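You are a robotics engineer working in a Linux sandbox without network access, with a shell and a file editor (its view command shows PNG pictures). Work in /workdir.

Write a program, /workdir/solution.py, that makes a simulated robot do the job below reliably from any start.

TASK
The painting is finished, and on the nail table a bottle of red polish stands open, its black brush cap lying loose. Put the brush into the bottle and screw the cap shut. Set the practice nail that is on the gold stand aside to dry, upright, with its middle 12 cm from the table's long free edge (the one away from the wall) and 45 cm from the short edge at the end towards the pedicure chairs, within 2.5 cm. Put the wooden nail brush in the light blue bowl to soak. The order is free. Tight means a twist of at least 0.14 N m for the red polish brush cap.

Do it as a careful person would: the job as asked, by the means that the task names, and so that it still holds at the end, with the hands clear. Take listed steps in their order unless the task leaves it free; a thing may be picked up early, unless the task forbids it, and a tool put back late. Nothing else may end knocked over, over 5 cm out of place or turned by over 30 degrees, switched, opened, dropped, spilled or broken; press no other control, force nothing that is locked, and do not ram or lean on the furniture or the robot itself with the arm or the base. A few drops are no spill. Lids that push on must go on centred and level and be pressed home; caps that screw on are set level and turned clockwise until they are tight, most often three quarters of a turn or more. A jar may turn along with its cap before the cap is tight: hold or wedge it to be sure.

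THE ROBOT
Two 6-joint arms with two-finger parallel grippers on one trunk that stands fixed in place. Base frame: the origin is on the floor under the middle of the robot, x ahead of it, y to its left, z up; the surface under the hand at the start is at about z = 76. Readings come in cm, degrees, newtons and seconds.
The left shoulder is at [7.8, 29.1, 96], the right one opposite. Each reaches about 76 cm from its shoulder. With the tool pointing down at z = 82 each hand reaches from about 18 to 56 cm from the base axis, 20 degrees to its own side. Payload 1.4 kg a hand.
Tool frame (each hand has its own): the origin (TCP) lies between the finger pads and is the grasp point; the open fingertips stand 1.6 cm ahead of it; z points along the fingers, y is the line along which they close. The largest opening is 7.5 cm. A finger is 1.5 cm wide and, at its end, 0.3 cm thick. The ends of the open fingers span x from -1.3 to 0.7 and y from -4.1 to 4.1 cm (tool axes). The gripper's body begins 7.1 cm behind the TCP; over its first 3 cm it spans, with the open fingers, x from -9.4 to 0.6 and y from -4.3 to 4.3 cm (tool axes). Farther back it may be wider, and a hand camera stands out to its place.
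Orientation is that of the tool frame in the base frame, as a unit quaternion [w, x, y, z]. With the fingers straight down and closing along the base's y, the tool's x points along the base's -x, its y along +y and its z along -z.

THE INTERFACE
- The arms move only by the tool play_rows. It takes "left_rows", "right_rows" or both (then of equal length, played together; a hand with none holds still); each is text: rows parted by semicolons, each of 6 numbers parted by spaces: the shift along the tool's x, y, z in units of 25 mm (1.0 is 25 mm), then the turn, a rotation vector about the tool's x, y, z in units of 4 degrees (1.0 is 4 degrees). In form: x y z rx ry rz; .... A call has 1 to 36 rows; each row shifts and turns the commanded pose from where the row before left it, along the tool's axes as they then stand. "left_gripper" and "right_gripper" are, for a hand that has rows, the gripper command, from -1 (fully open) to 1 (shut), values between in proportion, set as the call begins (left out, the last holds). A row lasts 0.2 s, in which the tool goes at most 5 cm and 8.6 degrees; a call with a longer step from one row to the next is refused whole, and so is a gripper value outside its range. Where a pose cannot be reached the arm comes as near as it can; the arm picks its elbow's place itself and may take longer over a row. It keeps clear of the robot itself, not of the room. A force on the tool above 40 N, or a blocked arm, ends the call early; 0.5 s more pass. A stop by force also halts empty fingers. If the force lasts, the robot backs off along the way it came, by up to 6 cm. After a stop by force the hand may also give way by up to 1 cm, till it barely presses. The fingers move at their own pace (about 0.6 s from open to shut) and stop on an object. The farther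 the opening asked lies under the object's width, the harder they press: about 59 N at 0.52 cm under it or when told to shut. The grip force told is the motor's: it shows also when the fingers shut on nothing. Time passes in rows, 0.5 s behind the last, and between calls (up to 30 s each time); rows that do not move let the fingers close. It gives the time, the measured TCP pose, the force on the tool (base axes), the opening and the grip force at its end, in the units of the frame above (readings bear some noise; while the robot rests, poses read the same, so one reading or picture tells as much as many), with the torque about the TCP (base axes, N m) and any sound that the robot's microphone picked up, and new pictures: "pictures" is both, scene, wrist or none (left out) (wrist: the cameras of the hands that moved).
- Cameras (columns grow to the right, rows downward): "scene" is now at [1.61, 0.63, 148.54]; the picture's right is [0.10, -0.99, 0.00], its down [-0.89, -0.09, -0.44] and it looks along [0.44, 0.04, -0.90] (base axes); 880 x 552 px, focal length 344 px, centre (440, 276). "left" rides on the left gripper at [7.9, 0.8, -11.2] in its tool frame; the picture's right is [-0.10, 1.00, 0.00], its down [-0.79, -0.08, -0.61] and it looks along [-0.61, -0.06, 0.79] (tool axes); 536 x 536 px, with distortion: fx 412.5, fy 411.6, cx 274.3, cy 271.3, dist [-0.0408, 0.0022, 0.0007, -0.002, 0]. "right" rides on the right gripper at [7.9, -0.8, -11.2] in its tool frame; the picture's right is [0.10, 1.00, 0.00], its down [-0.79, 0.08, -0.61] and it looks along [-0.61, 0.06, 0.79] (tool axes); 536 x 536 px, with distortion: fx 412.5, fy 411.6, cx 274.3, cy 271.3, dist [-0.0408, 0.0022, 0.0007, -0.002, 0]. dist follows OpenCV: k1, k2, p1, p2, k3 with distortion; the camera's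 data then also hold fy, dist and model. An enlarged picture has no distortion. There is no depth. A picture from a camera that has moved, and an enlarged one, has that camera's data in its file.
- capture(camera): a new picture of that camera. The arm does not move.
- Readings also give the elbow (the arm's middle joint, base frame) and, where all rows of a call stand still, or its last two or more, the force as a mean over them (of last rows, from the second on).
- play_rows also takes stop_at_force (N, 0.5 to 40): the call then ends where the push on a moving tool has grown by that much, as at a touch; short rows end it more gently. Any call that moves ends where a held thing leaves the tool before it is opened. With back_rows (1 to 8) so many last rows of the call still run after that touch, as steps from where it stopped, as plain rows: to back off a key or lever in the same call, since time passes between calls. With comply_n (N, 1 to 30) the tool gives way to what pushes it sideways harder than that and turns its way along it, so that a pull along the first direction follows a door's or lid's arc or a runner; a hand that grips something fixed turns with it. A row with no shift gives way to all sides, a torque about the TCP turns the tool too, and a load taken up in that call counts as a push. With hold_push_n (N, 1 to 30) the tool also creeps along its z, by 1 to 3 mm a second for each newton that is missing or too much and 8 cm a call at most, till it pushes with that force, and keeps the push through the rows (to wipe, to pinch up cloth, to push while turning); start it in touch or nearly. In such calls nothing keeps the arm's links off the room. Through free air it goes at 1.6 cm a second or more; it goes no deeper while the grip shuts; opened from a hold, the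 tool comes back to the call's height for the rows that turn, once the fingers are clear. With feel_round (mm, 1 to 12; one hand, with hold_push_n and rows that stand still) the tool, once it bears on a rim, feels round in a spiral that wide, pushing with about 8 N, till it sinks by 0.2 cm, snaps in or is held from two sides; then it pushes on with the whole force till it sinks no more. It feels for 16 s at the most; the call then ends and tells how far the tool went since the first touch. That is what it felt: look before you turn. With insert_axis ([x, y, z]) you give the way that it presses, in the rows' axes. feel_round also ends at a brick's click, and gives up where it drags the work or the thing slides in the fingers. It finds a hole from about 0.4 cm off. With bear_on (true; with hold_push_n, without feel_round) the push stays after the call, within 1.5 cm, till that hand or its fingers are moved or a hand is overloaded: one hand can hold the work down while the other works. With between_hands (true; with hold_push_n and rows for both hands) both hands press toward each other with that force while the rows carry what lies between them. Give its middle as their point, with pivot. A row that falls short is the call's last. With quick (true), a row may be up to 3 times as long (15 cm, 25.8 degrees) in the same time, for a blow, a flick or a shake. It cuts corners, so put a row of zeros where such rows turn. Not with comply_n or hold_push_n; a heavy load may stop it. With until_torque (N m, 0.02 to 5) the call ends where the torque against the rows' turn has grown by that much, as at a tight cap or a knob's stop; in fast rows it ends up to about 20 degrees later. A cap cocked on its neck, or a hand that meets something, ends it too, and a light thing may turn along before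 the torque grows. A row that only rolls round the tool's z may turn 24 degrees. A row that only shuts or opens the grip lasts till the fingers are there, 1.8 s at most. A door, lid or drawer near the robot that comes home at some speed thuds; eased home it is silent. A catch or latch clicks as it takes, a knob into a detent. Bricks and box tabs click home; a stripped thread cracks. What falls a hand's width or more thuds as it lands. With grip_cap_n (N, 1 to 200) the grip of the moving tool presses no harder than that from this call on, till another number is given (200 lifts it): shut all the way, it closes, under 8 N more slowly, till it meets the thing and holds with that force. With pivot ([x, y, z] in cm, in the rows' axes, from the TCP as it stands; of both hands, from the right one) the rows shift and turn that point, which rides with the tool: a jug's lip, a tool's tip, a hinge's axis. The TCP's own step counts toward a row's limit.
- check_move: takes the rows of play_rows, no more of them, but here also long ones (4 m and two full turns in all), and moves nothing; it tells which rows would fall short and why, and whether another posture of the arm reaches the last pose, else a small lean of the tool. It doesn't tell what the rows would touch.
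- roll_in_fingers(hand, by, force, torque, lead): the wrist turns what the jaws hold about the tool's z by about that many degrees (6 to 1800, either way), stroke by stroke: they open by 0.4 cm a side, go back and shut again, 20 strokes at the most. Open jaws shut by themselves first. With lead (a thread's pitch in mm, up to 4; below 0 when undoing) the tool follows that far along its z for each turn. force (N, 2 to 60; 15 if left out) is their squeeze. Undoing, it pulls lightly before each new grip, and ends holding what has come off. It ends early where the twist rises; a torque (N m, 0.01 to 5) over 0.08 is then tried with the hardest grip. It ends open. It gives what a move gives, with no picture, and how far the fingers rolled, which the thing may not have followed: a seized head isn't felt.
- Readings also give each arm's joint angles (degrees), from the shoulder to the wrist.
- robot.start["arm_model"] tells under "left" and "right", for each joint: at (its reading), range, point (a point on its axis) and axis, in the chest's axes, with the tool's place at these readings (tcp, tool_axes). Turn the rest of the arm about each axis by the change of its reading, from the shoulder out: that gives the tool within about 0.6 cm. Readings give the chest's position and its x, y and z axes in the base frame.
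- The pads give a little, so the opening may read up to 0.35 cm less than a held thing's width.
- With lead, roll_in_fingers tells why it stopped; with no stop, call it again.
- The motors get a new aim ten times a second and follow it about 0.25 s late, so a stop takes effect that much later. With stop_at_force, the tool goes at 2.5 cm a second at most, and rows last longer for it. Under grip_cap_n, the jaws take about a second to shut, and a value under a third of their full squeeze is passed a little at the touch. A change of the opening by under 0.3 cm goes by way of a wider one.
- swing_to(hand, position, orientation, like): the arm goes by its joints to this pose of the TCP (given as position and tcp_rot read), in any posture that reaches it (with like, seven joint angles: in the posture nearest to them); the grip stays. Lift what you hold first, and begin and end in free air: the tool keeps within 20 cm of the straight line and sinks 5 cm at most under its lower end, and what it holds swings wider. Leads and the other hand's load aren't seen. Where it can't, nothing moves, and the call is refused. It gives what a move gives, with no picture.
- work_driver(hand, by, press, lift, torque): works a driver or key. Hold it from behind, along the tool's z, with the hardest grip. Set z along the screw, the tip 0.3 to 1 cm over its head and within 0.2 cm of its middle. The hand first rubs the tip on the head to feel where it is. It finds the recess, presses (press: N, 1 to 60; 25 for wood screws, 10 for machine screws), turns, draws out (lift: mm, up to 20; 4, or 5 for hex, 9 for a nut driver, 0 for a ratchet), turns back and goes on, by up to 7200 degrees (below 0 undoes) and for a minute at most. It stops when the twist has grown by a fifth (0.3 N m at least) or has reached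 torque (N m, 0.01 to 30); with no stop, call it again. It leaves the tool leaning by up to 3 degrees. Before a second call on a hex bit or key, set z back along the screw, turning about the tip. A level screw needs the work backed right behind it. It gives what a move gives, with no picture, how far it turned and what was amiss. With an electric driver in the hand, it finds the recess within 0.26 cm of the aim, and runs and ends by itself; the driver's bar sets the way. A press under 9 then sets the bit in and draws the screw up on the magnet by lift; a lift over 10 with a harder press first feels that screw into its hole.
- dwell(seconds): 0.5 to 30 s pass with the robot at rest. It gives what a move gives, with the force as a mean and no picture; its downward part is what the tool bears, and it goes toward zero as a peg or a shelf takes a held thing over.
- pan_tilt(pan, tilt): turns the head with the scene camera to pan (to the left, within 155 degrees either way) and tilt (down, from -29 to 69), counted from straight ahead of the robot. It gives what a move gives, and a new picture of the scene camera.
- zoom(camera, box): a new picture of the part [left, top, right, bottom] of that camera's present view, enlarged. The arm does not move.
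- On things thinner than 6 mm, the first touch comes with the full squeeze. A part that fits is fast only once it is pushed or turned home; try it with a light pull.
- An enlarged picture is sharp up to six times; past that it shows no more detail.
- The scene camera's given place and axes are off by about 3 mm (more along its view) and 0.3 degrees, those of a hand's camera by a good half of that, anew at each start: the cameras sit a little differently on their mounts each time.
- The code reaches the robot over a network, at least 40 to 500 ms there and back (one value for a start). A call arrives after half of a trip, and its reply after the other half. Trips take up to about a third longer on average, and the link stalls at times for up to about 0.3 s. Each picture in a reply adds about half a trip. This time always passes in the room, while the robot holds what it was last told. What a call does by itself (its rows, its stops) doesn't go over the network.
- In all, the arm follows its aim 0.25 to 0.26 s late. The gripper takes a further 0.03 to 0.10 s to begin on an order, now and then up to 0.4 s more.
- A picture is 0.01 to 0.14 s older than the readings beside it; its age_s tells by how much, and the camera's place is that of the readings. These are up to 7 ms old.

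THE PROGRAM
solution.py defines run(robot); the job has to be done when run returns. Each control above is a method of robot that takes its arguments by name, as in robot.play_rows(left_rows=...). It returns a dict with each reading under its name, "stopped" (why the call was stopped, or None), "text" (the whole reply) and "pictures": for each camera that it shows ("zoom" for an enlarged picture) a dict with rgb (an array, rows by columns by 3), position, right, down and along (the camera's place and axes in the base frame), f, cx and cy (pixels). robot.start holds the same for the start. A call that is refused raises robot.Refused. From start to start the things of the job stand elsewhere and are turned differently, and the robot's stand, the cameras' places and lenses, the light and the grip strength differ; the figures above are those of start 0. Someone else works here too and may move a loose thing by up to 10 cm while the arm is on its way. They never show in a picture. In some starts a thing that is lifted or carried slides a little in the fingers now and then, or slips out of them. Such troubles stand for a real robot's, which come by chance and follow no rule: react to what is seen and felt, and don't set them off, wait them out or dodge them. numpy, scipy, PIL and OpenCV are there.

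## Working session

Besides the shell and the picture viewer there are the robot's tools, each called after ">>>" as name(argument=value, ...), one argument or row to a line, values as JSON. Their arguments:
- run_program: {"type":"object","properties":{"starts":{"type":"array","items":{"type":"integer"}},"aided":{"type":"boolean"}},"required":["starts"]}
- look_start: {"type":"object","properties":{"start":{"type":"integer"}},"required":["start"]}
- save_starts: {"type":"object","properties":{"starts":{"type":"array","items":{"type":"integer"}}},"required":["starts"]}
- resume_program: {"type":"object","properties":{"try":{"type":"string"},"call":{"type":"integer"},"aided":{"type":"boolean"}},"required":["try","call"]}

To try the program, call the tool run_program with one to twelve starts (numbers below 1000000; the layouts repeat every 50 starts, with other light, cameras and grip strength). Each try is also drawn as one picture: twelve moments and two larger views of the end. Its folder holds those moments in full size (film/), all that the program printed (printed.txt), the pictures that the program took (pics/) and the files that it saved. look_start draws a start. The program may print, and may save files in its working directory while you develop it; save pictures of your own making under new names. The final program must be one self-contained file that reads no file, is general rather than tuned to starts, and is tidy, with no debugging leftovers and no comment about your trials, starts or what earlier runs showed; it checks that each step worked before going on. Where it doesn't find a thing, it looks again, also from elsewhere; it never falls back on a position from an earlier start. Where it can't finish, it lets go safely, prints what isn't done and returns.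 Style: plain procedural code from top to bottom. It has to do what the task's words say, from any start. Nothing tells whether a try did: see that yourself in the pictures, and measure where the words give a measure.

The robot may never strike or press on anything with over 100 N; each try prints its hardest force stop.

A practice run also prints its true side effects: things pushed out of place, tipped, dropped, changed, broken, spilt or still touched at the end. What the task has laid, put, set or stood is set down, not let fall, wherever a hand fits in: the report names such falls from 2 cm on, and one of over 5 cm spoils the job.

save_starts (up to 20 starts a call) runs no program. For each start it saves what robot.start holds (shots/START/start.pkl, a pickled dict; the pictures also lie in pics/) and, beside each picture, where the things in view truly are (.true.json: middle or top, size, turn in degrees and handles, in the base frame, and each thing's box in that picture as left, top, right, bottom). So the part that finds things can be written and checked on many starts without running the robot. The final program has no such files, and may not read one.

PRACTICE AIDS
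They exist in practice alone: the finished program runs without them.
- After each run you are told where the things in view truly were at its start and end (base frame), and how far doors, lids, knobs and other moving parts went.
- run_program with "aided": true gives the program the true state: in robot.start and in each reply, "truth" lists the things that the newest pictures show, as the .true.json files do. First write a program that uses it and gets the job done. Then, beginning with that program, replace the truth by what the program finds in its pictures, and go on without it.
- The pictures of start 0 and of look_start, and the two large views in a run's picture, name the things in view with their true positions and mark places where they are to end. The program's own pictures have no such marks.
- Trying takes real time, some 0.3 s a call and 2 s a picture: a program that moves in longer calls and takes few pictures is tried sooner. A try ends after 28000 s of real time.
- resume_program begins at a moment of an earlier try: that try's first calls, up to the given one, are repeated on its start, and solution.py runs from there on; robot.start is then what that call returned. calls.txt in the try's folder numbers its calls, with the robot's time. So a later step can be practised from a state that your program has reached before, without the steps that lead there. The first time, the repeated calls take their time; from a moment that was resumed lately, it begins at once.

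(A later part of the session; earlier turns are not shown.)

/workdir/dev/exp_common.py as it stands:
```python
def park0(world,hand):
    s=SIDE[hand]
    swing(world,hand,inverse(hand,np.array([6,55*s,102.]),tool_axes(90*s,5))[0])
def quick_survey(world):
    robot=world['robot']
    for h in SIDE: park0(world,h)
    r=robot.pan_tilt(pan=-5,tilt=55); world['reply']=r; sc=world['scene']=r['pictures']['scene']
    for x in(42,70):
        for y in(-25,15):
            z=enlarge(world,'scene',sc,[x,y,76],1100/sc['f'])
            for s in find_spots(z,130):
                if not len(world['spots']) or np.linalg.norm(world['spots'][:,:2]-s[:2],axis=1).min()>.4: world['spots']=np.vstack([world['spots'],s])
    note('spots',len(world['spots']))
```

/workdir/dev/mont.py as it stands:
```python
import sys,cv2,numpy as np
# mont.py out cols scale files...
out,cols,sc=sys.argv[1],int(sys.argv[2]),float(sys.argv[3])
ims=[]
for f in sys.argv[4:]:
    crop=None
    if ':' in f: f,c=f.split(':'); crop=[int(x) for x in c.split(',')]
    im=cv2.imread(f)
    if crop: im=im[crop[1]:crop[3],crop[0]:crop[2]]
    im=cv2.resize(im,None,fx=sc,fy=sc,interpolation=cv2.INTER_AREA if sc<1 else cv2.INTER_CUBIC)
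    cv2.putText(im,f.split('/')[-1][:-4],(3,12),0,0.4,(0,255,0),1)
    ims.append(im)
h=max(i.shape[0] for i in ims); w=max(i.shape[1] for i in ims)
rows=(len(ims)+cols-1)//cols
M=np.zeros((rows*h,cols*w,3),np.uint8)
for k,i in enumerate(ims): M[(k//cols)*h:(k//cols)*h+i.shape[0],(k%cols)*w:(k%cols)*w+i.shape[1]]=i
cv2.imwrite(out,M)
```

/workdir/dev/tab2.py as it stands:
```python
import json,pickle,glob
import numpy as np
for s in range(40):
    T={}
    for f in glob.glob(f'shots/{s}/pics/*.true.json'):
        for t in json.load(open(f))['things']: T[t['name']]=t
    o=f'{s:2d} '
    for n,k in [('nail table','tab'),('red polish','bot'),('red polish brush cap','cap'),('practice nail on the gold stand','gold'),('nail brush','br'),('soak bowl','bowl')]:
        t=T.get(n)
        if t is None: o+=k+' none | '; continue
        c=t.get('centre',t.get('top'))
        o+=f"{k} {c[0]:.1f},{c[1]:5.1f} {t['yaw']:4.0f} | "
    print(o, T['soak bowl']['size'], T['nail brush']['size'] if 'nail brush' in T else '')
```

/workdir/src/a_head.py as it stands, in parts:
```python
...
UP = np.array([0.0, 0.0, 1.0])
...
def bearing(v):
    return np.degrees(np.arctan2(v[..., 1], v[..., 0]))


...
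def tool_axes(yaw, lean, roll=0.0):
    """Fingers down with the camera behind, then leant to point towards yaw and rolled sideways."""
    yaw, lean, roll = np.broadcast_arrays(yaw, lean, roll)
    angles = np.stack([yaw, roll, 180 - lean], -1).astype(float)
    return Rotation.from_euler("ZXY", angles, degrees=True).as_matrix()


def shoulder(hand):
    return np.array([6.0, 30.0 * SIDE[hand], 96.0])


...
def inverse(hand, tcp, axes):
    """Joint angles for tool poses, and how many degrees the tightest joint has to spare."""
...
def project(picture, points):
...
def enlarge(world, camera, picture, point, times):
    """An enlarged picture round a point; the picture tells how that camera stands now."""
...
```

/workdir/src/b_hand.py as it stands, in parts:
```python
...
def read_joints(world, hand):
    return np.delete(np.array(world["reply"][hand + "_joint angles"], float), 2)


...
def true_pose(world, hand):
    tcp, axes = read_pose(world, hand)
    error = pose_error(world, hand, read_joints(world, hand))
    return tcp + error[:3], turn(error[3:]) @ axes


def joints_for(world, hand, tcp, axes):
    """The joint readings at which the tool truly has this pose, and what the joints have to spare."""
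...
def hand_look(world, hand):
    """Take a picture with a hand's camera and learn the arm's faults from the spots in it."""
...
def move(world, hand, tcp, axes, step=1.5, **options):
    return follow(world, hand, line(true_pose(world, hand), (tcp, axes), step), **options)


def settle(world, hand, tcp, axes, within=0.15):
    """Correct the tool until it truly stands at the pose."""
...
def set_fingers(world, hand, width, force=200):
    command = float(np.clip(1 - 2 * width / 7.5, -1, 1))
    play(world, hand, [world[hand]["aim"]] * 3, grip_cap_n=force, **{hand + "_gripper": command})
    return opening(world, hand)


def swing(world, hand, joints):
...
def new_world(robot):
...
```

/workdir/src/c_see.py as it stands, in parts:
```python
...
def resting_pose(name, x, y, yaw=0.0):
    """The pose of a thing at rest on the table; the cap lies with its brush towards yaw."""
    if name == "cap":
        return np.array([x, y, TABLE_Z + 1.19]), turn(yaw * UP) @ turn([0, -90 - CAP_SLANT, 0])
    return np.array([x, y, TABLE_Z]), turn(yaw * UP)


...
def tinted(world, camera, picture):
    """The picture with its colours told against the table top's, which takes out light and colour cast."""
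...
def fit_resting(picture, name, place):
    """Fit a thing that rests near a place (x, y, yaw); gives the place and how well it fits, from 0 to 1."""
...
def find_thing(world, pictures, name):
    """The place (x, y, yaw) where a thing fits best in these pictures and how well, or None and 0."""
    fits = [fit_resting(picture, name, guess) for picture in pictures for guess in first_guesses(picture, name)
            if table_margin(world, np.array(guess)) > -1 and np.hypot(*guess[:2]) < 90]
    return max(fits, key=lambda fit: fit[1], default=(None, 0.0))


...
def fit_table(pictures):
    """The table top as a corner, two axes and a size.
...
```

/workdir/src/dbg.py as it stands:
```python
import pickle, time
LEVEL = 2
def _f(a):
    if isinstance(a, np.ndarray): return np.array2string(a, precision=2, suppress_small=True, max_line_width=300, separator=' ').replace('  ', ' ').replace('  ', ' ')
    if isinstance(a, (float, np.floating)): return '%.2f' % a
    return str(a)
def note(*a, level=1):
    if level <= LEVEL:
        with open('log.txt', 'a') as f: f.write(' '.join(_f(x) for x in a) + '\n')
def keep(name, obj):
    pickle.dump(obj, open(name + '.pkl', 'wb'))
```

```bash
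cd /workdir && python3 dev/tab2.py && ls runs/009_start28 runs/009_start28/* | head -60 && python3 -c "
import json
d=json.load(open('shots/28/pics/000_scene.true.json'))
print(json.dumps(d)[:3000])
"; ls shots/28 shots/28/pics
```

```text
 0 tab 65.5, -2.5    0 | bot 37.4,  3.0  -71 | cap 44.6, -2.1    3 | gold 60.5,-12.4    7 | br 57.6, 18.0  130 | bowl 45.2,-13.1 -115 |  [14.0, 13.6, 5.6] [9.5, 3.6, 3.4]
 1 tab 70.5, -7.5    0 | bot 62.4, 10.9 -159 | cap 50.3,-10.1    0 | gold 58.3,-10.1   89 | br 69.9, 18.5  -20 | bowl 51.5,-28.6   16 |  [14.0, 13.6, 5.6] [9.5, 3.6, 3.4]
 2 tab 60.5, -7.5    0 | bot 49.2,  1.9  147 | cap 40.3,-10.1    0 | gold 61.5, -0.4  -43 | br 57.7, 14.5  -51 | bowl 40.8,-26.8  148 |  [14.0, 13.6, 5.6] [9.5, 3.6, 3.4]
 3 tab 70.5,-12.5    0 | bot 64.9,  0.7  -19 | cap 50.3,-15.1    0 | gold 61.5,-23.1   98 | br 68.1, 12.7  -91 | bowl 47.7,-38.1   21 |  [14.0, 13.6, 5.6] [9.5, 3.6, 3.4]
 4 tab 65.5, -7.5    0 | bot 47.0, 18.9  -62 | cap 45.3,-10.1    0 | gold 55.1, -4.6   89 | br 59.3, 26.5  113 | bowl 43.1,-23.0   28 |  [14.0, 13.6, 5.6] [9.5, 3.6, 3.4]
 5 tab 70.5, -7.5    0 | bot 54.9,  0.3  145 | cap 50.3,-10.1    0 | gold 52.3,-15.5 -108 | br 65.8, 21.5  166 | bowl 39.7,-22.6  -80 |  [14.0, 13.6, 5.6] [9.5, 3.6, 3.4]
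 6 tab 65.5, -7.5    0 | bot 56.8,  7.6  -80 | cap 45.3,-10.1    0 | gold 52.8, -2.1  -52 | br 65.8, 21.4   53 | bowl 46.4,-20.4   59 |  [14.0, 13.6, 5.6] [9.5, 3.6, 3.4]
 7 tab 65.5, -7.5    0 | bot 50.7,  9.4  -10 | cap 45.3,-10.1    0 | gold 52.0,-15.4 -176 | br 58.5, 24.3  171 | bowl 42.2,-34.6  -91 |  [14.0, 13.6, 5.6] [9.5, 3.6, 3.4]
 8 tab 70.5, -2.5    0 | bot 52.5, 18.5   43 | cap 50.3, -5.1    0 | gold 59.1, -0.2  -30 | br 67.0, 13.9  -11 | bowl 49.6,-22.9   27 |  [14.0, 13.6, 5.6] [9.5, 3.6, 3.4]
 9 tab 60.5,-12.5    0 | bot 32.6, -6.7 -180 | cap 40.3,-15.1    0 | gold 61.7, -2.5  -70 | br 58.8,  4.3 -166 | bowl 35.3,-24.4 -131 |  [14.0, 13.6, 5.6] [9.5, 3.6, 3.4]
10 tab 60.5, -2.5    0 | bot 38.2,  6.8 -157 | cap 40.3, -5.1    0 | gold 46.5, -6.1   38 | br 64.4,  9.3   14 | bowl 32.0,-15.6  127 |  [14.0, 13.6, 5.6] [9.5, 3.6, 3.4]
11 tab 65.8, 12.7   45 | bot 40.7, 17.9   -7 | cap 53.3, -3.4   45 | gold 56.1,  4.4  132 | br 33.7, 29.5   12 | bowl 60.9,-22.9  -10 |  [14.0, 13.6, 5.6] [9.5, 3.6, 3.4]
12 tab 70.5,-12.5    0 | bot 50.6, -4.5  -13 | cap 50.3,-15.1    0 | gold 64.0,-15.0 -123 | br 61.3,  3.0  -42 | bowl 48.6,-34.2  102 |  [14.0, 13.6, 5.6] [9.5, 3.6, 3.4]
13 tab 65.5, -2.5    0 | bot 38.9,  2.1  -89 | cap 45.3, -5.1    0 | gold 53.8,  4.6 -178 | br 65.8, 22.8  140 | bowl 42.7,-20.9  -55 |  [14.0, 13.6, 5.6] [9.5, 3.6, 3.4]
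14 tab 65.5, -7.5    0 | bot 54.6,  4.6   93 | cap 45.0, -8.5    1 | gold 62.9,-16.3    0 | br 65.9, 15.6   50 | bowl 45.6,-18.9 -112 |  [14.0, 13.6, 5.6] [9.5, 3.6, 3.4]
15 tab 65.5, -7.5    0 | bot 33.2,  7.1   -2 | cap 45.3,-10.1    0 | gold 60.7,-13.1  -66 | br 60.4,  8.3   36 | bowl 40.0,-22.6 -153 |  [14.0, 13.6, 5.6] [9.5, 3.6, 3.4]
16 tab 70.5, -2.5    0 | bot 54.8,  7.3   68 | cap 50.3, -5.1    0 | gold 62.3, -8.1  144 | br 62.2, 33.1    4 | bowl 42.3,-17.1   42 |  [14.0, 13.6, 5.6] [9.5, 3.6, 3.4]
17 tab 70.5, -7.5    0 | bot 43.8, -1.2  -79 | cap 50.3,-10.1    0 | gold 59.4, -7.8  -46 | br 57.1, 18.8   26 | bowl 38.2,-25.8  -92 |  [14.0, 13.6, 5.6] [9.5, 3.6, 3.4]
18 tab 65.5, -7.5    0 | bot 38.8, 14.0 -101 | cap 45.4, -6.1   -1 | gold 54.0, -5.4   58 | br 61.8, 25.5 -121 | bowl 44.1,-18.7 -148 |  [14.0, 13.6, 5.6] [9.5, 3.6, 3.4]
19 tab 41.0,-51.6  -45 | bot 35.2,-38.7  -43 | cap 24.9,-39.1  -45 | gold 29.3,-40.9 -150 | br 60.7,-22.1  -66 | bowl 6.2,-51.1   43 |  [14.0, 13.6, 5.6] [9.5, 3.6, 3.4]
20 tab 41.0,-51.6  -45 | bot 40.7,-24.2 -141 | cap 24.9,-39.2  -45 | gold none | br 57.5,-20.6   83 | bowl 5.8,-50.2 -149 |  [14.0, 13.6, 5.6] [9.5, 3.6, 3.4]
21 tab 65.5, -7.5    0 | bot 40.0,  3.1 -153 | cap 45.3,-10.1    0 | gold 59.1,-12.0   52 | br 67.2,  2.2  -97 | bowl 35.7,-22.1   30 |  [14.0, 13.6, 5.6] [9.5, 3.6, 3.4]
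22 tab 65.5, -2.5    0 | bot 41.1, 11.1   80 | cap 45.3, -5.1    0 | gold 57.3, -1.7  166 | br 63.9, 26.8 -158 | bowl 44.6,-18.2 -124 |  [14.0, 13.6, 5.6] [9.5, 3.6, 3.4]
23 tab 70.5, -2.5    0 | bot 46.3, 15.2  154 | cap 50.3, -5.1    0 | gold 61.3, -4.3  -40 | br 61.6, 32.1   89 | bowl 44.3,-26.1   82 |  [14.0, 13.6, 5.6] [9.5, 3.6, 3.4]
24 tab 70.5, -7.5    0 | bot 58.7, 18.3 -118 | cap 50.3,-10.1    0 | gold 59.9, -5.8  -40 | br 66.7, 12.9  109 | bowl 47.4,-23.0   46 |  [14.0, 13.6, 5.6] [9.5, 3.6, 3.4]
25 tab 60.5, -7.5    0 | bot 34.3,  1.4  -25 | cap 40.3,-10.1    0 | gold 51.5, -7.3  -88 | br 41.1, 13.1   96 | bowl 42.0,-30.2    7 |  [14.0, 13.6, 5.6] [9.5, 3.6, 3.4]
26 tab 70.5, -2.5    0 | bot 44.7, 10.0  -17 | cap 50.3, -5.1    0 | gold 62.5, -0.9   23 | br 55.2, 20.6 -166 | bowl 45.6,-25.3  -78 |  [14.0, 13.6, 5.6] [9.5, 3.6, 3.4]
27 tab 65.5,-12.5    0 | bot 54.4,  0.4  -94 | cap 45.3,-15.1    0 | gold 62.0,-19.1  -59 | br 49.3, 17.7 -178 | bowl 41.2,-25.2  -37 |  [14.0, 13.6, 5.6] [9.5, 3.6, 3.4]
28 tab 60.5,-12.5    0 | bot 33.9, -6.3   85 | cap 40.3,-15.1    0 | gold 55.9,-21.6 -172 | br 63.1, -3.1  -10 | bowl 40.2,-39.6  -28 |  [14.0, 13.6, 5.6] [9.5, 3.6, 3.4]
29 tab 60.5, -7.5    0 | bot 49.5, 12.0   73 | cap 40.3,-10.1    0 | gold 57.0,-15.4   97 | br 48.5, 25.3  -29 | bowl 35.3,-19.6  119 |  [14.0, 13.6, 5.6] [9.5, 3.6, 3.4]
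30 tab 65.8, 12.7   45 | bot 35.4, 16.3 -131 | cap 53.3, -3.4   45 | gold 63.5, -0.6   69 | br 50.4, 28.3 -105 | bowl 58.8,-24.5   44 |  [14.0, 13.6, 5.6] [9.5, 3.6, 3.4]
31 tab 65.8, 12.7   45 | bot 44.1, 15.6  165 | cap 53.3, -3.4   45 | gold 52.6,  5.2  -75 | br 51.3, 21.6   87 | bowl 61.4,-17.8   72 |  [14.0, 13.6, 5.6] [9.5, 3.6, 3.4]
32 tab 65.5, -7.5    0 | bot 48.6, 17.9  -27 | cap 45.3,-10.1    0 | gold 57.9,-12.4  179 | br 56.8, 10.1 -154 | bowl 39.4,-19.6  108 |  [14.0, 13.6, 5.6] [9.5, 3.6, 3.4]
33 tab 65.5,-12.5    0 | bot 35.0, -3.2    4 | cap 45.3,-15.1    0 | gold 56.4,-18.9  180 | br 64.0, 22.4   45 | bowl 34.5,-20.7  -90 |  [14.0, 13.6, 5.6] [9.5, 3.6, 3.4]
34 tab 72.8,  5.6   45 | bot 40.9, 14.0  110 | cap none | gold 64.8, -2.3  127 | br 45.0, 28.1   60 | bowl 61.6,-28.2  -35 |  [14.0, 13.6, 5.6] [9.5, 3.6, 3.4]
35 tab 65.8, 12.7   45 | bot 46.0, 12.9 -169 | cap 53.3, -3.4   45 | gold 56.4,  3.0   49 | br 54.2, 20.7 -115 | bowl 62.6,-22.0 -141 |  [14.0, 13.6, 5.6] [9.5, 3.6, 3.4]
36 tab 65.8, 12.7   45 | bot 43.1,  5.5  100 | cap 53.3, -3.4   45 | gold 63.9,  2.7  179 | br 36.8, 18.6  128 | bowl 63.2,-23.5 -139 |  [14.0, 13.6, 5.6] [9.5, 3.6, 3.4]
37 tab 65.5, -7.5    0 | bot 41.5, 12.3 -103 | cap 45.3,-10.1    0 | gold 51.8, -2.6   80 | br 58.7, 27.0  107 | bowl 40.4,-20.5  -61 |  [14.0, 13.6, 5.6] [9.5, 3.6, 3.4]
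38 tab 65.5, -7.5    0 | bot 52.8,  7.0  -28 | cap 45.3,-10.1    0 | gold 55.3, -7.4  -97 | br 53.1, 15.3 -143 | bowl 41.3,-31.4  -12 |  [14.0, 13.6, 5.6] [9.5, 3.6, 3.4]
39 tab 60.5, -7.5    0 | bot 57.2,  8.5 -136 | cap 40.3,-10.1    0 | gold 56.1,-17.1   66 | br 42.7, 18.6  103 | bowl 34.2,-21.4 -124 |  [14.0, 13.6, 5.6] [9.5, 3.6, 3.4]
runs/009_start28/calls.txt
runs/009_start28/film.png
runs/009_start28/log.txt
runs/009_start28/printed.txt
runs/009_start28/side.pkl
runs/009_start28/solution.py

runs/009_start28:
calls.txt
film
film.png
log.txt
pics
printed.txt
side.pkl
solution.py

runs/009_start28/film:
00_0s.png
01_6s.png
02_11s.png
03_17s.png
04_25s.png
05_31s.png
06_31s.png
07_36s.png
08_42s.png
09_49s.png
10_55s.png
11_58s.png

runs/009_start28/pics:
000_left.json
000_left.png
000_right.json
000_right.png
000_scene.json
000_scene.png
003_scene.json
003_scene.png
004_zoom.json
004_zoom.png
005_zoom.json
005_zoom.png
006_zoom.json
006_zoom.png
007_zoom.json
007_zoom.png
009_right.json
009_right.png
013_right.json
013_right.png
018_right.json
018_right.png
019_zoom.json
019_zoom.png
022_right.json
022_right.png
029_right.json
029_right.png
{"time_s": 0.0, "things": [{"name": "red polish", "centre": [33.9, -6.3, 78.4], "size": [3.4, 3.4, 4.9], "yaw": 85.0, "tilt": 0, "foot_top_z": [76.0, 80.9], "box": [491, 339, 512, 362]}, {"name": "practice nail on the gold stand", "centre": [55.9, -21.6, 77.3], "size": [3.8, 3.8, 2.6], "yaw": -172.0, "tilt": 0, "foot_top_z": [76.0, 78.6], "box": [569, 253, 588, 272]}, {"name": "nail table", "top": [60.5, -12.5, 76.0], "size": [72.0, 140.0], "yaw": 0.0}, {"name": "nail brush", "centre": [63.1, -3.1, 77.7], "size": [9.5, 3.6, 3.4], "yaw": -10.0, "tilt": 0, "foot_top_z": [76.0, 79.4], "box": [482, 206, 505, 235]}, {"name": "soak bowl",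 "centre": [40.2, -39.6, 78.8], "size": [14.0, 13.6, 5.6], "yaw": -28.0, "tilt": 0, "foot_top_z": [76.0, 81.6], "box": [652, 297, 737, 370]}, {"name": "red polish brush cap", "centre": [40.3, -15.1, 77.1], "size": [2.2, 2.2, 6.8], "yaw": 0.0, "tilt": 95, "foot_top_z": [75.6, 78.7], "box": [531, 320, 568, 333]}, {"name": "practice nail on the grey stand", "centre": [54.7, -28.5, 77.3], "size": [3.8, 3.8, 2.6], "yaw": 0.0, "tilt": 0, "foot_top_z": [76.0, 78.6], "box": [603, 262, 615, 281]}, {"name": "pink polish brush cap", "centre": [55.0, -5.0, 80.2], "size": [2.2, 2.2, 6.8], "yaw": -90.0, "tilt": 0, "foot_top_z": [76.9, 83.6], "box": [501, 235, 508, 253]}, {"name": "coral polish brush cap", "centre": [61.0, -12.0, 80.2], "size": [2.2, 2.2, 6.8], "yaw": -70.0, "tilt": 0, "foot_top_z": [76.9, 83.6], "box": [531, 216, 543, 234]}, {"name": "practice nail on the black stand", "centre": [55.9, -36.0, 77.3], "size": [3.8, 3.8, 2.6], "yaw": 0.0, "tilt": 0, "foot_top_z": [76.0, 78.6], "box": [639, 264, 656, 280]}, {"name": "pink polish", "centre": [55.0, -5.0, 78.4], "size": [3.4, 3.4, 4.9], "yaw": -90.0, "tilt": 0, "foot_top_z": [76.0, 80.9], "box": [501, 249, 509, 266]}, {"name": "coral polish", "centre": [61.0, -12.0, 78.4], "size": [3.4, 3.4, 4.9], "yaw": -70.0, "tilt": 0, "foot_top_z": [76.0, 80.9], "box": [525, 228, 543, 247]}, {"name": "practice nail on the green stand", "centre": [65.0, -25.0, 77.3], "size": [3.8, 3.8, 2.6], "yaw": 0.0, "tilt": 0, "foot_top_z": [76.0, 78.6], "box": [583, 221, 601, 240]}, {"name": "practice nail on the blue stand", "centre": [67.0, -34.0, 77.3], "size": [3.8, 3.8, 2.6], "yaw": 0.0, "tilt": 0, "foot_top_z": [76.0, 78.6]}]}
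shots/28:
pics
start.pkl

shots/28/pics:
000_left.json
000_left.png
000_left.true.json
000_right.json
000_right.png
000_right.true.json
000_scene.json
000_scene.png
000_scene.true.json
```

View /workdir/start0/pics/000_scene.png

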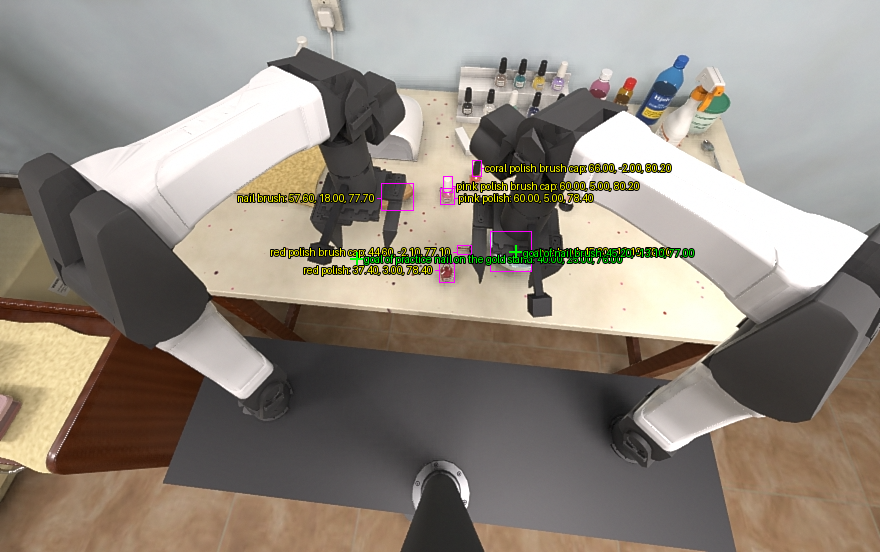

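```bash
cd /workdir && cat dev/survey_prog.py | sed -n 30,200p; cat runs/009_start28/log.txt | head -60; cat runs/009_start28/calls.txt | head -20; ls runs/010_start9/pics
```

```text
        pts.append(T[:3,:3]@p+T[:3,3]+[0,0,96]); axs.append(T[:3,:3]@a)
        E=np.eye(4);E[:3,:3]=rot(a,qq-q0);E[:3,3]=p-E[:3,:3]@p; T=T@E
    return T[:3,:3]@m['tcp']+T[:3,3]+[0,0,96], T[:3,:3]@np.array(m['tool_axes']).T,np.array(pts),np.array(axs)
def ik(h,p,R):
    s=1 if h=='left' else -1
    p=np.asarray(p,float);R=np.asarray(R)
    x,z=R[...,0],R[...,2]
    W=p-16.64*z-4.41*x-[6,30*s,96]
    az=np.arctan2(W[...,1],W[...,0]); e=np.stack([np.cos(az),np.sin(az),0*az],-1); n=np.stack([-np.sin(az),np.cos(az),0*az],-1)
    pit=np.arctan2((z*e).sum(-1),z[...,2])%(2*np.pi); side=np.arcsin((z*n).sum(-1))
    r=np.hypot(W[...,0],W[...,1])-2-7.4*np.sin(pit); hh=W[...,2]-7.4*np.cos(pit)
    d=np.hypot(r,hh); a,b=26.4,25.22
    j2=np.arctan2(r,hh)-np.arccos(np.clip((a*a+d*d-b*b)/(2*a*d),-1,1)); j3=np.pi-np.arccos(np.clip((a*a+b*b-d*d)/(2*a*b),-1,1))+np.radians(13.76)
    ax5=-np.cos(pit)[...,None]*e+np.sin(pit)[...,None]*np.array([0,0,1.])
    j6=np.arctan2((np.cross(-ax5,x)*z).sum(-1),(-ax5*x).sum(-1))
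    return np.degrees(np.stack([-s*az,j2,j3,pit-j2-j3,np.pi/2+s*side,-s*j6],-1)),d
def park(robot,psi):
    for hand,s in(('left',1),('right',-1)):
        a=psi+s*90
        robot.swing_to(hand=hand,position=[6+25*np.cos(np.radians(a)),s*30+25*np.sin(np.radians(a)),102],orientation=R2q(ori(a,5)))
def run(robot):
    out={}
    T={t['name']:t for t in robot.start['truth']}
    park(robot,0)
    r=robot.pan_tilt(pan=0,tilt=55);  out['first']=r
    psi=T['nail table']['yaw']
    if abs(psi)>15: park(robot,psi)
    out['wide']=[robot.pan_tilt(pan=psi+d,tilt=52) for d in(-45,45)]
    c=np.array(T['nail table']['top']); Rt=rot([0,0,1],psi)
    m=c+Rt@[-15,0,0]
    r=robot.pan_tilt(pan=float(np.degrees(np.arctan2(m[1],m[0]))),tilt=55); out['work']=r
    p=r['pictures']['scene']
    u,v=proj(p,np.array([c+Rt@[x,y,0] for x in(-38,15) for y in(-50,50)]))
    u0,u1,v0,v1=max(0,u.min()),min(880,u.max()),max(0,v.min()),min(552,v.max())
    w=880*p['f']/1100;h=w*552/880
    out['tiles']=[]
    for a in np.linspace(u0,u1-w,int(np.ceil((u1-u0)/w*1.05))):
        for b in np.linspace(v0,max(v0,v1-h),int(np.ceil((v1-v0)/h))):
            out['tiles'].append(robot.zoom(camera='scene',box=[int(a),int(b),int(a+w),int(b+h)]))
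    for r in out['tiles']: T.update({t['name']:t for t in r['truth']})
    out['close']={}
    for n in('red polish','red polish brush cap','practice nail on the gold stand'):
        u,v=proj(p,T[n]['centre'])
        out['close'][n]=robot.zoom(camera='scene',box=[int(u-73),int(v-46),int(u+73),int(v+46)])
    out['T']=T
    pickle.dump(out,open('survey.pkl','wb'))
spots 93
look right 24 24 177.19 [-0.12 -0.16 0.09 1.73 -0.05 -1.43] [-0.12 -0.16 0.09 1.73 -0.05 -1.43]
  settle [ 0.13 0.09 -0.17] [-0.05 0.38 0.24]
  settle [-0.06 -0.04 -0.07] [0.08 0.08 0.12]
look right 15 15 117.87 [-0.03 -0.14 -0.01 -0.21 0.01 -0.05] [-0.15 -0.31 0.02 1.54 0.29 -1.4 ]
  settle [-0.08 -0.09 -0.1 ] [ 0.07 0.32 -0.05]
  settle [-0.1 -0.03 -0.14] [-0.03 0.28 -0.01]
  settle [0.01 0.07 0.01] [ 0. -0.23 -0.14]
look right 7 7 44.32 [-0.05 -0.07 0.33 -0.56 -0.65 0.38] [-0.26 -0.36 0.13 1.38 0.17 0.18]
  settle [-0.09 0.02 -0.05] [0.09 0.52 0.18]
look right 14 14 106.35 [-0.01 0.17 0.03 0.11 -0.08 0.35] [-0.13 -0.01 0.17 1.87 -0.39 -1.08]
  settle [ 0.01 -0.01 -0.14] [0.01 0.53 0.05]
  settle [ 0. -0.12 0.04] [-0.09 -0.15 -0.17]
  settle [0.04 0.07 0.15] [-0. -0.24 0.3 ]
  settle [ 0.07 0.07 -0. ] [-0.04 0.02 -0.06]
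  settle [ 0.02 0.05 -0.05] [-0.14 0.27 -0.01]
  settle [-0.2 0.02 0.16] [ 0.26 0.21 -0.1 ]
  settle [0.33 0.01 0.01] [ 0.22 -0.49 0. ]
  settle [-0.37 -0.03 -0.35] [-0.39 1.08 -0.25]
  settle [ 0.26 -0.05 0.23] [ 0.13 -0.5 0.24]
  settle [ 0. 0.03 -0.08] [ 0.07 -0.15 -0.09]
look right 14 13 98.38 [ 0.1 -0.02 -0.1 0.25 0.17 -0.01] [ 0.02 -0.27 0.16 1.93 -0.63 -1.19]
  settle [0.15 0.02 0.07] [0.17 0.03 0.06]
  settle [-0.17 0.07 -0.24] [-0.26 0.37 0.02]
  settle [-0.07 -0.05 -0.04] [-0.19 0.12 -0.16]
  settle [ 0.12 -0.09 0.09] [ 0.18 -0.08 0.05]
  settle [0.06 0.05 0.07] [0.02 0.02 0. ]
look right 4 4 29.37 [-0. -0.03 0.04 -0.03 0.05 0.1 ] [-0.21 -0.35 0.25 1.69 -0.65 0.24]
  settle [-0.04 -0.04 0.21] [ 0.37 -0.03 0.07]
  settle [ 0.07 -0.08 -0.03] [-0.3 -0.13 0.11]
look right 8 6 40.60 [ 0.04 -0.04 0.07 0.08 0.04 0.07] [ 0.12 0.07 0.26 1.79 -1.4 -1.17]
  settle [-0.16 -0.02 -0.15] [-0.06 0.36 -0.62]
  settle [0.22 0.1 0.16] [0.23 0.15 0.43]
  settle [ 0.02 -0.09 0.04] [-0.07 -0.46 0.09]
  settle [-0.05 0.02 0.05] [ 0.06 0.09 -0.17]
1 2.4 s swing_to
2 4.4 s swing_to
3 5.7 s pan_tilt
4 6.0 s zoom
5 6.4 s zoom
6 6.7 s zoom
7 7.1 s zoom
8 9.6 s swing_to
9 9.7 s capture
10 11.5 s play_rows
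11 12.4 s play_rows
12 12.5 s capture
13 15.6 s play_rows
14 16.5 s play_rows
15 17.4 s play_rows
16 17.6 s capture
17 17.9 s zoom
18 19.2 s play_rows
19 22.2 s play_rows
20 22.3 s capture
000_left.json
000_left.png
000_right.json
000_right.png
000_scene.json
000_scene.png
003_scene.json
003_scene.png
004_scene.json
004_scene.png
005_scene.json
005_scene.png
006_scene.json
006_scene.png
007_zoom.json
007_zoom.png
008_zoom.json
008_zoom.png
009_zoom.json
009_zoom.png
010_zoom.json
010_zoom.png
011_zoom.json
011_zoom.png
012_zoom.json
012_zoom.png
013_zoom.json
013_zoom.png
```

```bash
cd /workdir && cat >> dev/exp_common.py <<'EOF'
NM={'bottle':'red polish','cap':'red polish brush cap','stand':'practice nail on the gold stand','brush':'nail brush','bowl':'soak bowl'}
def truth(reply,name):
    for t in reply.get('truth',[]):
        if t['name']==NM[name]: return t
def quick_things(world,names):
    sc=world['scene']=tinted(world,'scene',world['scene'])
    world['table']=fit_table([sc])
    out={}
    for n in names:
        t=truth(world['first'],n)
        z=tinted(world,'scene',enlarge(world,'scene',sc,t['centre'],6))
        out[n],s=find_thing(world,[z],n)
        note(n,out[n],s,t['centre'])
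    return out
def spy(world,point,*names):
    size=np.array([880,552.]); half=size/12; m=np.clip(project(world['scene'],point),half,size-half)
    r=world['robot'].zoom(camera='scene',box=[int(v) for v in np.r_[m-half,m+half]])
    for n in names: note('   truth',n,{k:v for k,v in (truth(r,n) or {}).items() if k not in('name','size')})
    return r['pictures']['zoom']
def tell(world,hand,tag=''):
    r=world['reply']; p,R=true_pose(world,hand)
    note(tag,'p',p,'z',R[:,2],'F',np.array(r[hand+'_contact_force']),'T',np.array(r[hand+'_ft_torque']),'w',r[hand+'_grip_width'],r[hand+'_grasp_force'],'j6',r[hand+'_joint angles'][-1],r['stopped'],'|',[l for l in r['text'].split('\n') if not l.startswith(('left_','right_','chest','head','time'))])
EOF
sed -i "s/world\['reply'\]=r; sc=/world['reply']=world['first']=r; sc=/" dev/exp_common.py
cat > dev/mk.sh <<'EOF'
#!/bin/bash
# mk.sh experiment.py : all sources + helpers + the experiment's run
cd /workdir; cat src/a_head.py src/dbg.py $(ls src/[b-y]_*.py) dev/exp_common.py "$@" > solution.py; python3 -m py_compile solution.py
EOF
chmod +x dev/mk.sh
cat > dev/e1.py <<'EOF'
def run(robot):
    world=new_world(robot); quick_survey(world)
    P=quick_things(world,['cap','bottle'])
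    h='right'
    cp,cR=resting_pose('cap',*P['cap']); yaw=P['cap'][2]+180
    R=tool_axes(yaw,-33)
    grip=cp+cR[:,2]*1.5
    tcp=grip-R[:,2]*0.6
    note('tcp',tcp,inverse(h,tcp,R))
    swing(world,h,joints_for(world,h,tcp+8*UP,R)[0])
    hand_look(world,h)
    set_fingers(world,h,4.5)
    settle(world,h,tcp+3*UP,R,0.3)
    pic=tinted(world,h,hand_look(world,h))
    pl,s=fit_resting(pic,'cap',P['cap']); note('wrist cap',pl,s)
    settle(world,h,tcp,R); tell(world,h,'down')
    hand_look(world,h); spy(world,grip,'cap')
    set_fingers(world,h,0,25); tell(world,h,'shut')
    hand_look(world,h); spy(world,grip,'cap')
    move(world,h,tcp+12*UP,R); tell(world,h,'up')
    p1=hand_look(world,h); s1=spy(world,tcp+12*UP,'cap'); t1=true_pose(world,h)
    b=np.array([*P['bottle'][:2],76]); az=bearing(b-shoulder(h))
    R2=tool_axes(az,60); tcp2=b+UP*(NECK_TOP+STEM_LENGTH+1.5+2)-R2[:,2]*.6
    j0=read_joints(world,h); j1,sp=joints_for(world,h,tcp2,R2); note(j1,sp)
    keep('w',{k:v for k,v in world.items() if k!='robot'}|{'P':P,'p1':p1,'s1':s1,'t1':t1})
    for a in range(-90,91,15): note(a,inverse(h,tcp2,tool_axes(az+a,60)))
EOF
dev/mk.sh dev/e1.py
```

```text
(no output)
```

>>> run_program(
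  starts=[28],
  aided=true,
)

```text
start 28: the program crashed; ended at 7 s after 7 calls; force stops 0; side effects: none; picture: runs/011_start28/film.png
truly, at the start (base frame, cm): red polish middle [33.9, -6.3, 78.4], turned 85.0 degrees; practice nail on the gold stand middle [55.9, -21.6, 77.3], turned -172.0 degrees; nail table top [60.5, -12.5, 76.0], turned 0.0 degrees; nail brush middle [63.1, -3.1, 77.7], turned -10.0 degrees; soak bowl middle [40.2, -39.6, 78.8], turned -28.0 degrees; red polish brush cap middle [40.3, -15.1, 77.1], turned 0.0 degrees; practice nail on the grey stand middle [54.7, -28.5, 77.3], turned 0.0 degrees; pink polish brush cap middle [55.0, -5.0, 80.2], turned -90.0 degrees; coral polish brush cap middle [61.0, -12.0, 80.2], turned -70.0 degrees; practice nail on the black stand middle [55.9, -36.0, 77.3], turned 0.0 degrees; pink polish middle [55.0, -5.0, 78.4], turned -90.0 degrees; coral polish middle [61.0, -12.0, 78.4], turned -70.0 degrees; practice nail on the green stand middle [65.0, -25.0, 77.3], turned 0.0 degrees; practice nail on the blue stand middle [67.0, -34.0, 77.3], turned 0.0 degrees
truly, at the end (base frame, cm): red polish middle [33.9, -6.3, 78.4], turned 85.0 degrees; practice nail on the gold stand middle [55.9, -21.6, 77.3], turned -172.0 degrees; nail table top [60.5, -12.5, 76.0], turned 0.0 degrees; nail brush middle [63.1, -3.1, 77.7], turned -10.0 degrees; soak bowl middle [40.2, -39.6, 78.8], turned -28.0 degrees
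Traceback (most recent call last):
  File "solution.py", line 723, in run
    P=quick_things(world,['cap','bottle'])
  File "solution.py", line 709, in quick_things
    z=tinted(world,'scene',enlarge(world,'scene',sc,t['centre'],6))
                                                    ~^^^^^^^^^^
TypeError: 'NoneType' object is not subscriptable
```

```bash
cd /workdir && python3 - <<'EOF'
s=open('dev/exp_common.py').read()
s=s.replace("1100/sc['f'])\n","1100/sc['f']); world.setdefault('tiles',[]).append(z)\n")
s=s.replace("""        t=truth(world['first'],n)
        z=tinted(world,'scene',enlarge(world,'scene',sc,t['centre'],6))""","""        t={'centre':np.r_[find_thing(world,tiles,n)[0][:2],77]}
        z=tinted(world,'scene',enlarge(world,'scene',sc,t['centre'],6))""").replace("    out={}\n","    out={}; tiles=[tinted(world,'scene',t) for t in world.pop('tiles')]\n")
open('dev/exp_common.py','w').write(s)
EOF
dev/mk.sh dev/e1.py
```

```text
(no output)
```

>>> run_program(
  starts=[28],
  aided=true,
)

```text
start 28: the program ran to its end; ended at 27 s after 28 calls; force stops 0; side effects: polish red cap is still touched; picture: runs/012_start28/film.png
truly, at the start (base frame, cm): red polish middle [33.9, -6.3, 78.4], turned 85.0 degrees; practice nail on the gold stand middle [55.9, -21.6, 77.3], turned -172.0 degrees; nail table top [60.5, -12.5, 76.0], turned 0.0 degrees; nail brush middle [63.1, -3.1, 77.7], turned -10.0 degrees; soak bowl middle [40.2, -39.6, 78.8], turned -28.0 degrees; red polish brush cap middle [40.3, -15.1, 77.1], turned 0.0 degrees; practice nail on the grey stand middle [54.7, -28.5, 77.3], turned 0.0 degrees; pink polish brush cap middle [55.0, -5.0, 80.2], turned -90.0 degrees; coral polish brush cap middle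 [61.0, -12.0, 80.2], turned -70.0 degrees; practice nail on the black stand middle [55.9, -36.0, 77.3], turned 0.0 degrees; pink polish middle [55.0, -5.0, 78.4], turned -90.0 degrees; coral polish middle [61.0, -12.0, 78.4], turned -70.0 degrees; practice nail on the green stand middle [65.0, -25.0, 77.3], turned 0.0 degrees; practice nail on the blue stand middle [67.0, -34.0, 77.3], turned 0.0 degrees
truly, at the end (base frame, cm): red polish middle [33.9, -6.3, 78.4], turned 85.0 degrees; practice nail on the gold stand middle [55.9, -21.6, 77.3], turned -172.0 degrees; nail table top [60.5, -12.5, 76.0], turned 0.0 degrees; nail brush middle [63.1, -3.1, 77.7], turned -10.0 degrees; soak bowl middle [40.2, -39.6, 78.8], turned -28.0 degrees; red polish brush cap middle [40.4, -15.2, 86.9], turned 1.0 degrees; pink polish brush cap middle [55.0, -5.0, 80.2], turned -90.0 degrees; pink polish middle [55.0, -5.0, 78.4], turned -90.0 degrees; practice nail on the grey stand middle [54.7, -28.5, 77.3], turned 0.0 degrees; coral polish brush cap middle [61.0, -12.0, 80.2], turned -70.0 degrees; coral polish middle [61.0, -12.0, 78.4], turned -70.0 degrees; practice nail on the black stand middle [55.9, -36.0, 77.3], turned 0.0 degrees; practice nail on the green stand middle [65.0, -25.0, 77.3], turned 0.0 degrees; practice nail on the blue stand middle [67.0, -34.0, 77.3], turned 0.0 degrees; white buffer block middle [75.0, -8.0, 77.2], turned 25.0 degrees; black emery board middle [76.0, -23.0, 76.2], turned 84.0 degrees
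```

```bash
cd /workdir && R=runs/012_start28; cat $R/log.txt; ls $R/pics | grep png | tr '\n' ' '; python3 dev/mont.py pics/m.png 3 0.6 $(ls $R/pics/*.png | tail -7)
```

```text
spots 92
cap [ 40.39 -15.03 88.93] 0.95 [ 40.41 -15.02 77. ]
bottle [34.03 -6.48 3.61] 0.33 [34.04 -6.46 77. ]
tcp [ 40.36 -16.85 77.56] (array([  0.65677766,  39.00133733, 117.23336542,  22.6452495 ,
        57.01686439,  92.0568063 ]), np.float64(25.943193700273866))
look right 3 3 13.42 [ 0.35 -0.3 0.72 0.56 -0.73 -1.85] [ 0.35 -0.3 0.72 0.56 -0.73 -1.85]
  settle [ 0.47 -0.45 5.9 ] [-2.06 0.25 0.9 ]
  settle [-0.18 0.05 -0.25] [0.27 0.19 0.42]
  settle [ 0.08 -0.03 0.09] [ 0.35 0.08 -0.15]
wrist cap [ 40.47 -14.92 89.15] 0.52
  settle [ 0.08 -0.03 3.09] [ 0.35 0.08 -0.15]
  settle [-0.05 0.02 0.36] [-0.28 0.03 -0. ]
  settle [-0.03 -0. 0.35] [ 0.08 0.87 -0.06]
  settle [-0.04 0.02 0.34] [0.13 0.77 0.04]
  settle [-0.04 0.01 0.29] [0.21 0.7 0.06]
down p [ 40.32 -16.83 77.81] z [ 0.02 0.55 -0.83] F [-2.4 -6.4 10.1] T [-0.03 -0.26 -0.14] w 4.44 0.10 j6 90.90 None | ["right joints allow a turn about the tool's z of: [20.0, -220.0]"]
   truth cap {'centre': [40.3, -15.1, 77.1], 'yaw': 0.0, 'tilt': 95, 'foot_top_z': [75.6, 78.7]}
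shut p [ 40.45 -16.83 77.81] z [ 0.02 0.56 -0.83] F [-2.7 -5.1 10.1] T [-0.01 -0.02 0.05] w 2.06 26.20 j6 91.10 None | ["right joints allow a turn about the tool's z of: [20.0, -220.0]"]
   truth cap {'centre': [40.3, -15.1, 77.1], 'yaw': 0.0, 'tilt': 95, 'foot_top_z': [75.6, 78.7]}
up p [ 40.57 -17.02 87.85] z [ 0. 0.5 -0.86] F [ 3.1 0.3 -3.2] T [ 0.12 0. -0.05] w 2.05 25.40 j6 90.80 None | ["right joints allow a turn about the tool's z of: [20.0, -220.0]"]
look right 5 5 35.27 [ 0.01 -0.11 -0.09 0.74 0.23 0.28] [ 0.37 -0.39 0.62 1.25 -0.55 -1.58]
   truth cap {'centre': [40.4, -15.2, 86.9], 'yaw': 1.0, 'tilt': 91, 'foot_top_z': [85.5, 88.2]}
[ 41.32 -1.8 154.2 -31.51 92.21 -0.56] 20.80
-90 (array([ 58.69040162,  38.94238091,  88.6102189 ,  81.48632832,
       145.11769548, 124.09010409]), np.float64(-6.09010408754186))
-75 (array([ 59.7044414 ,  27.0021813 , 105.96521774,  55.12680955,
       149.66657824,  99.3568649 ]), np.float64(18.643135098053776))
-60 (array([ 59.42476585,  15.20501397, 123.74508092,  23.42397317,
       148.35670203,  69.53440948]), np.float64(29.64329796841818))
-45 (array([ 57.45568289,   6.76233997, 138.01339688,  -3.4640279 ,
       140.16586884,  43.7980441 ]), np.float64(36.986603117469855))
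-30 (array([ 53.4546834 ,   1.42616141, 147.53630581, -20.4634315 ,
       126.56217016,  25.35255693]), np.float64(27.463694186386107))
-15 (array([ 47.40798011,  -1.84415782, 153.04753811, -29.21740606,
       109.28112755,  11.65228359]), np.float64(21.952461885917046))
0 (array([ 3.99946070e+01, -3.00705595e+00,  1.54877059e+02, -3.18700028e+01,
        9.00000000e+01, -5.07322102e-15]), np.float64(20.122941283129165))
15 (array([ 32.58123398,  -1.84415782, 153.04753811, -29.21740606,
        70.71887245, -11.65228359]), np.float64(21.952461885917046))
30 (array([ 26.53453069,   1.42616141, 147.53630581, -20.4634315 ,
        53.43782984, -25.35255693]), np.float64(27.463694186386107))
45 (array([ 22.5335312 ,   6.76233997, 138.01339688,  -3.4640279 ,
        39.83413116, -43.7980441 ]), np.float64(36.986603117469855))
60 (array([ 20.56444824,  15.20501397, 123.74508092,  23.42397317,
        31.64329797, -69.53440948]), np.float64(29.643297968418153))
75 (array([ 20.2847727 ,  27.0021813 , 105.96521774,  55.12680955,
        30.33342176, -99.3568649 ]), np.float64(18.643135098053776))
90 (array([  21.29881247,   38.94238091,   88.6102189 ,   81.48632832,
         34.88230452, -124.09010409]), np.float64(-6.090104087541889))
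000_left.png 000_right.png 000_scene.png 003_scene.png 004_zoom.png 005_zoom.png 006_zoom.png 007_zoom.png 008_zoom.png 009_zoom.png 011_right.png 016_right.png 023_right.png 024_zoom.png 027_right.png 028_zoom.png 030_right.png 031_zoom.png 
```

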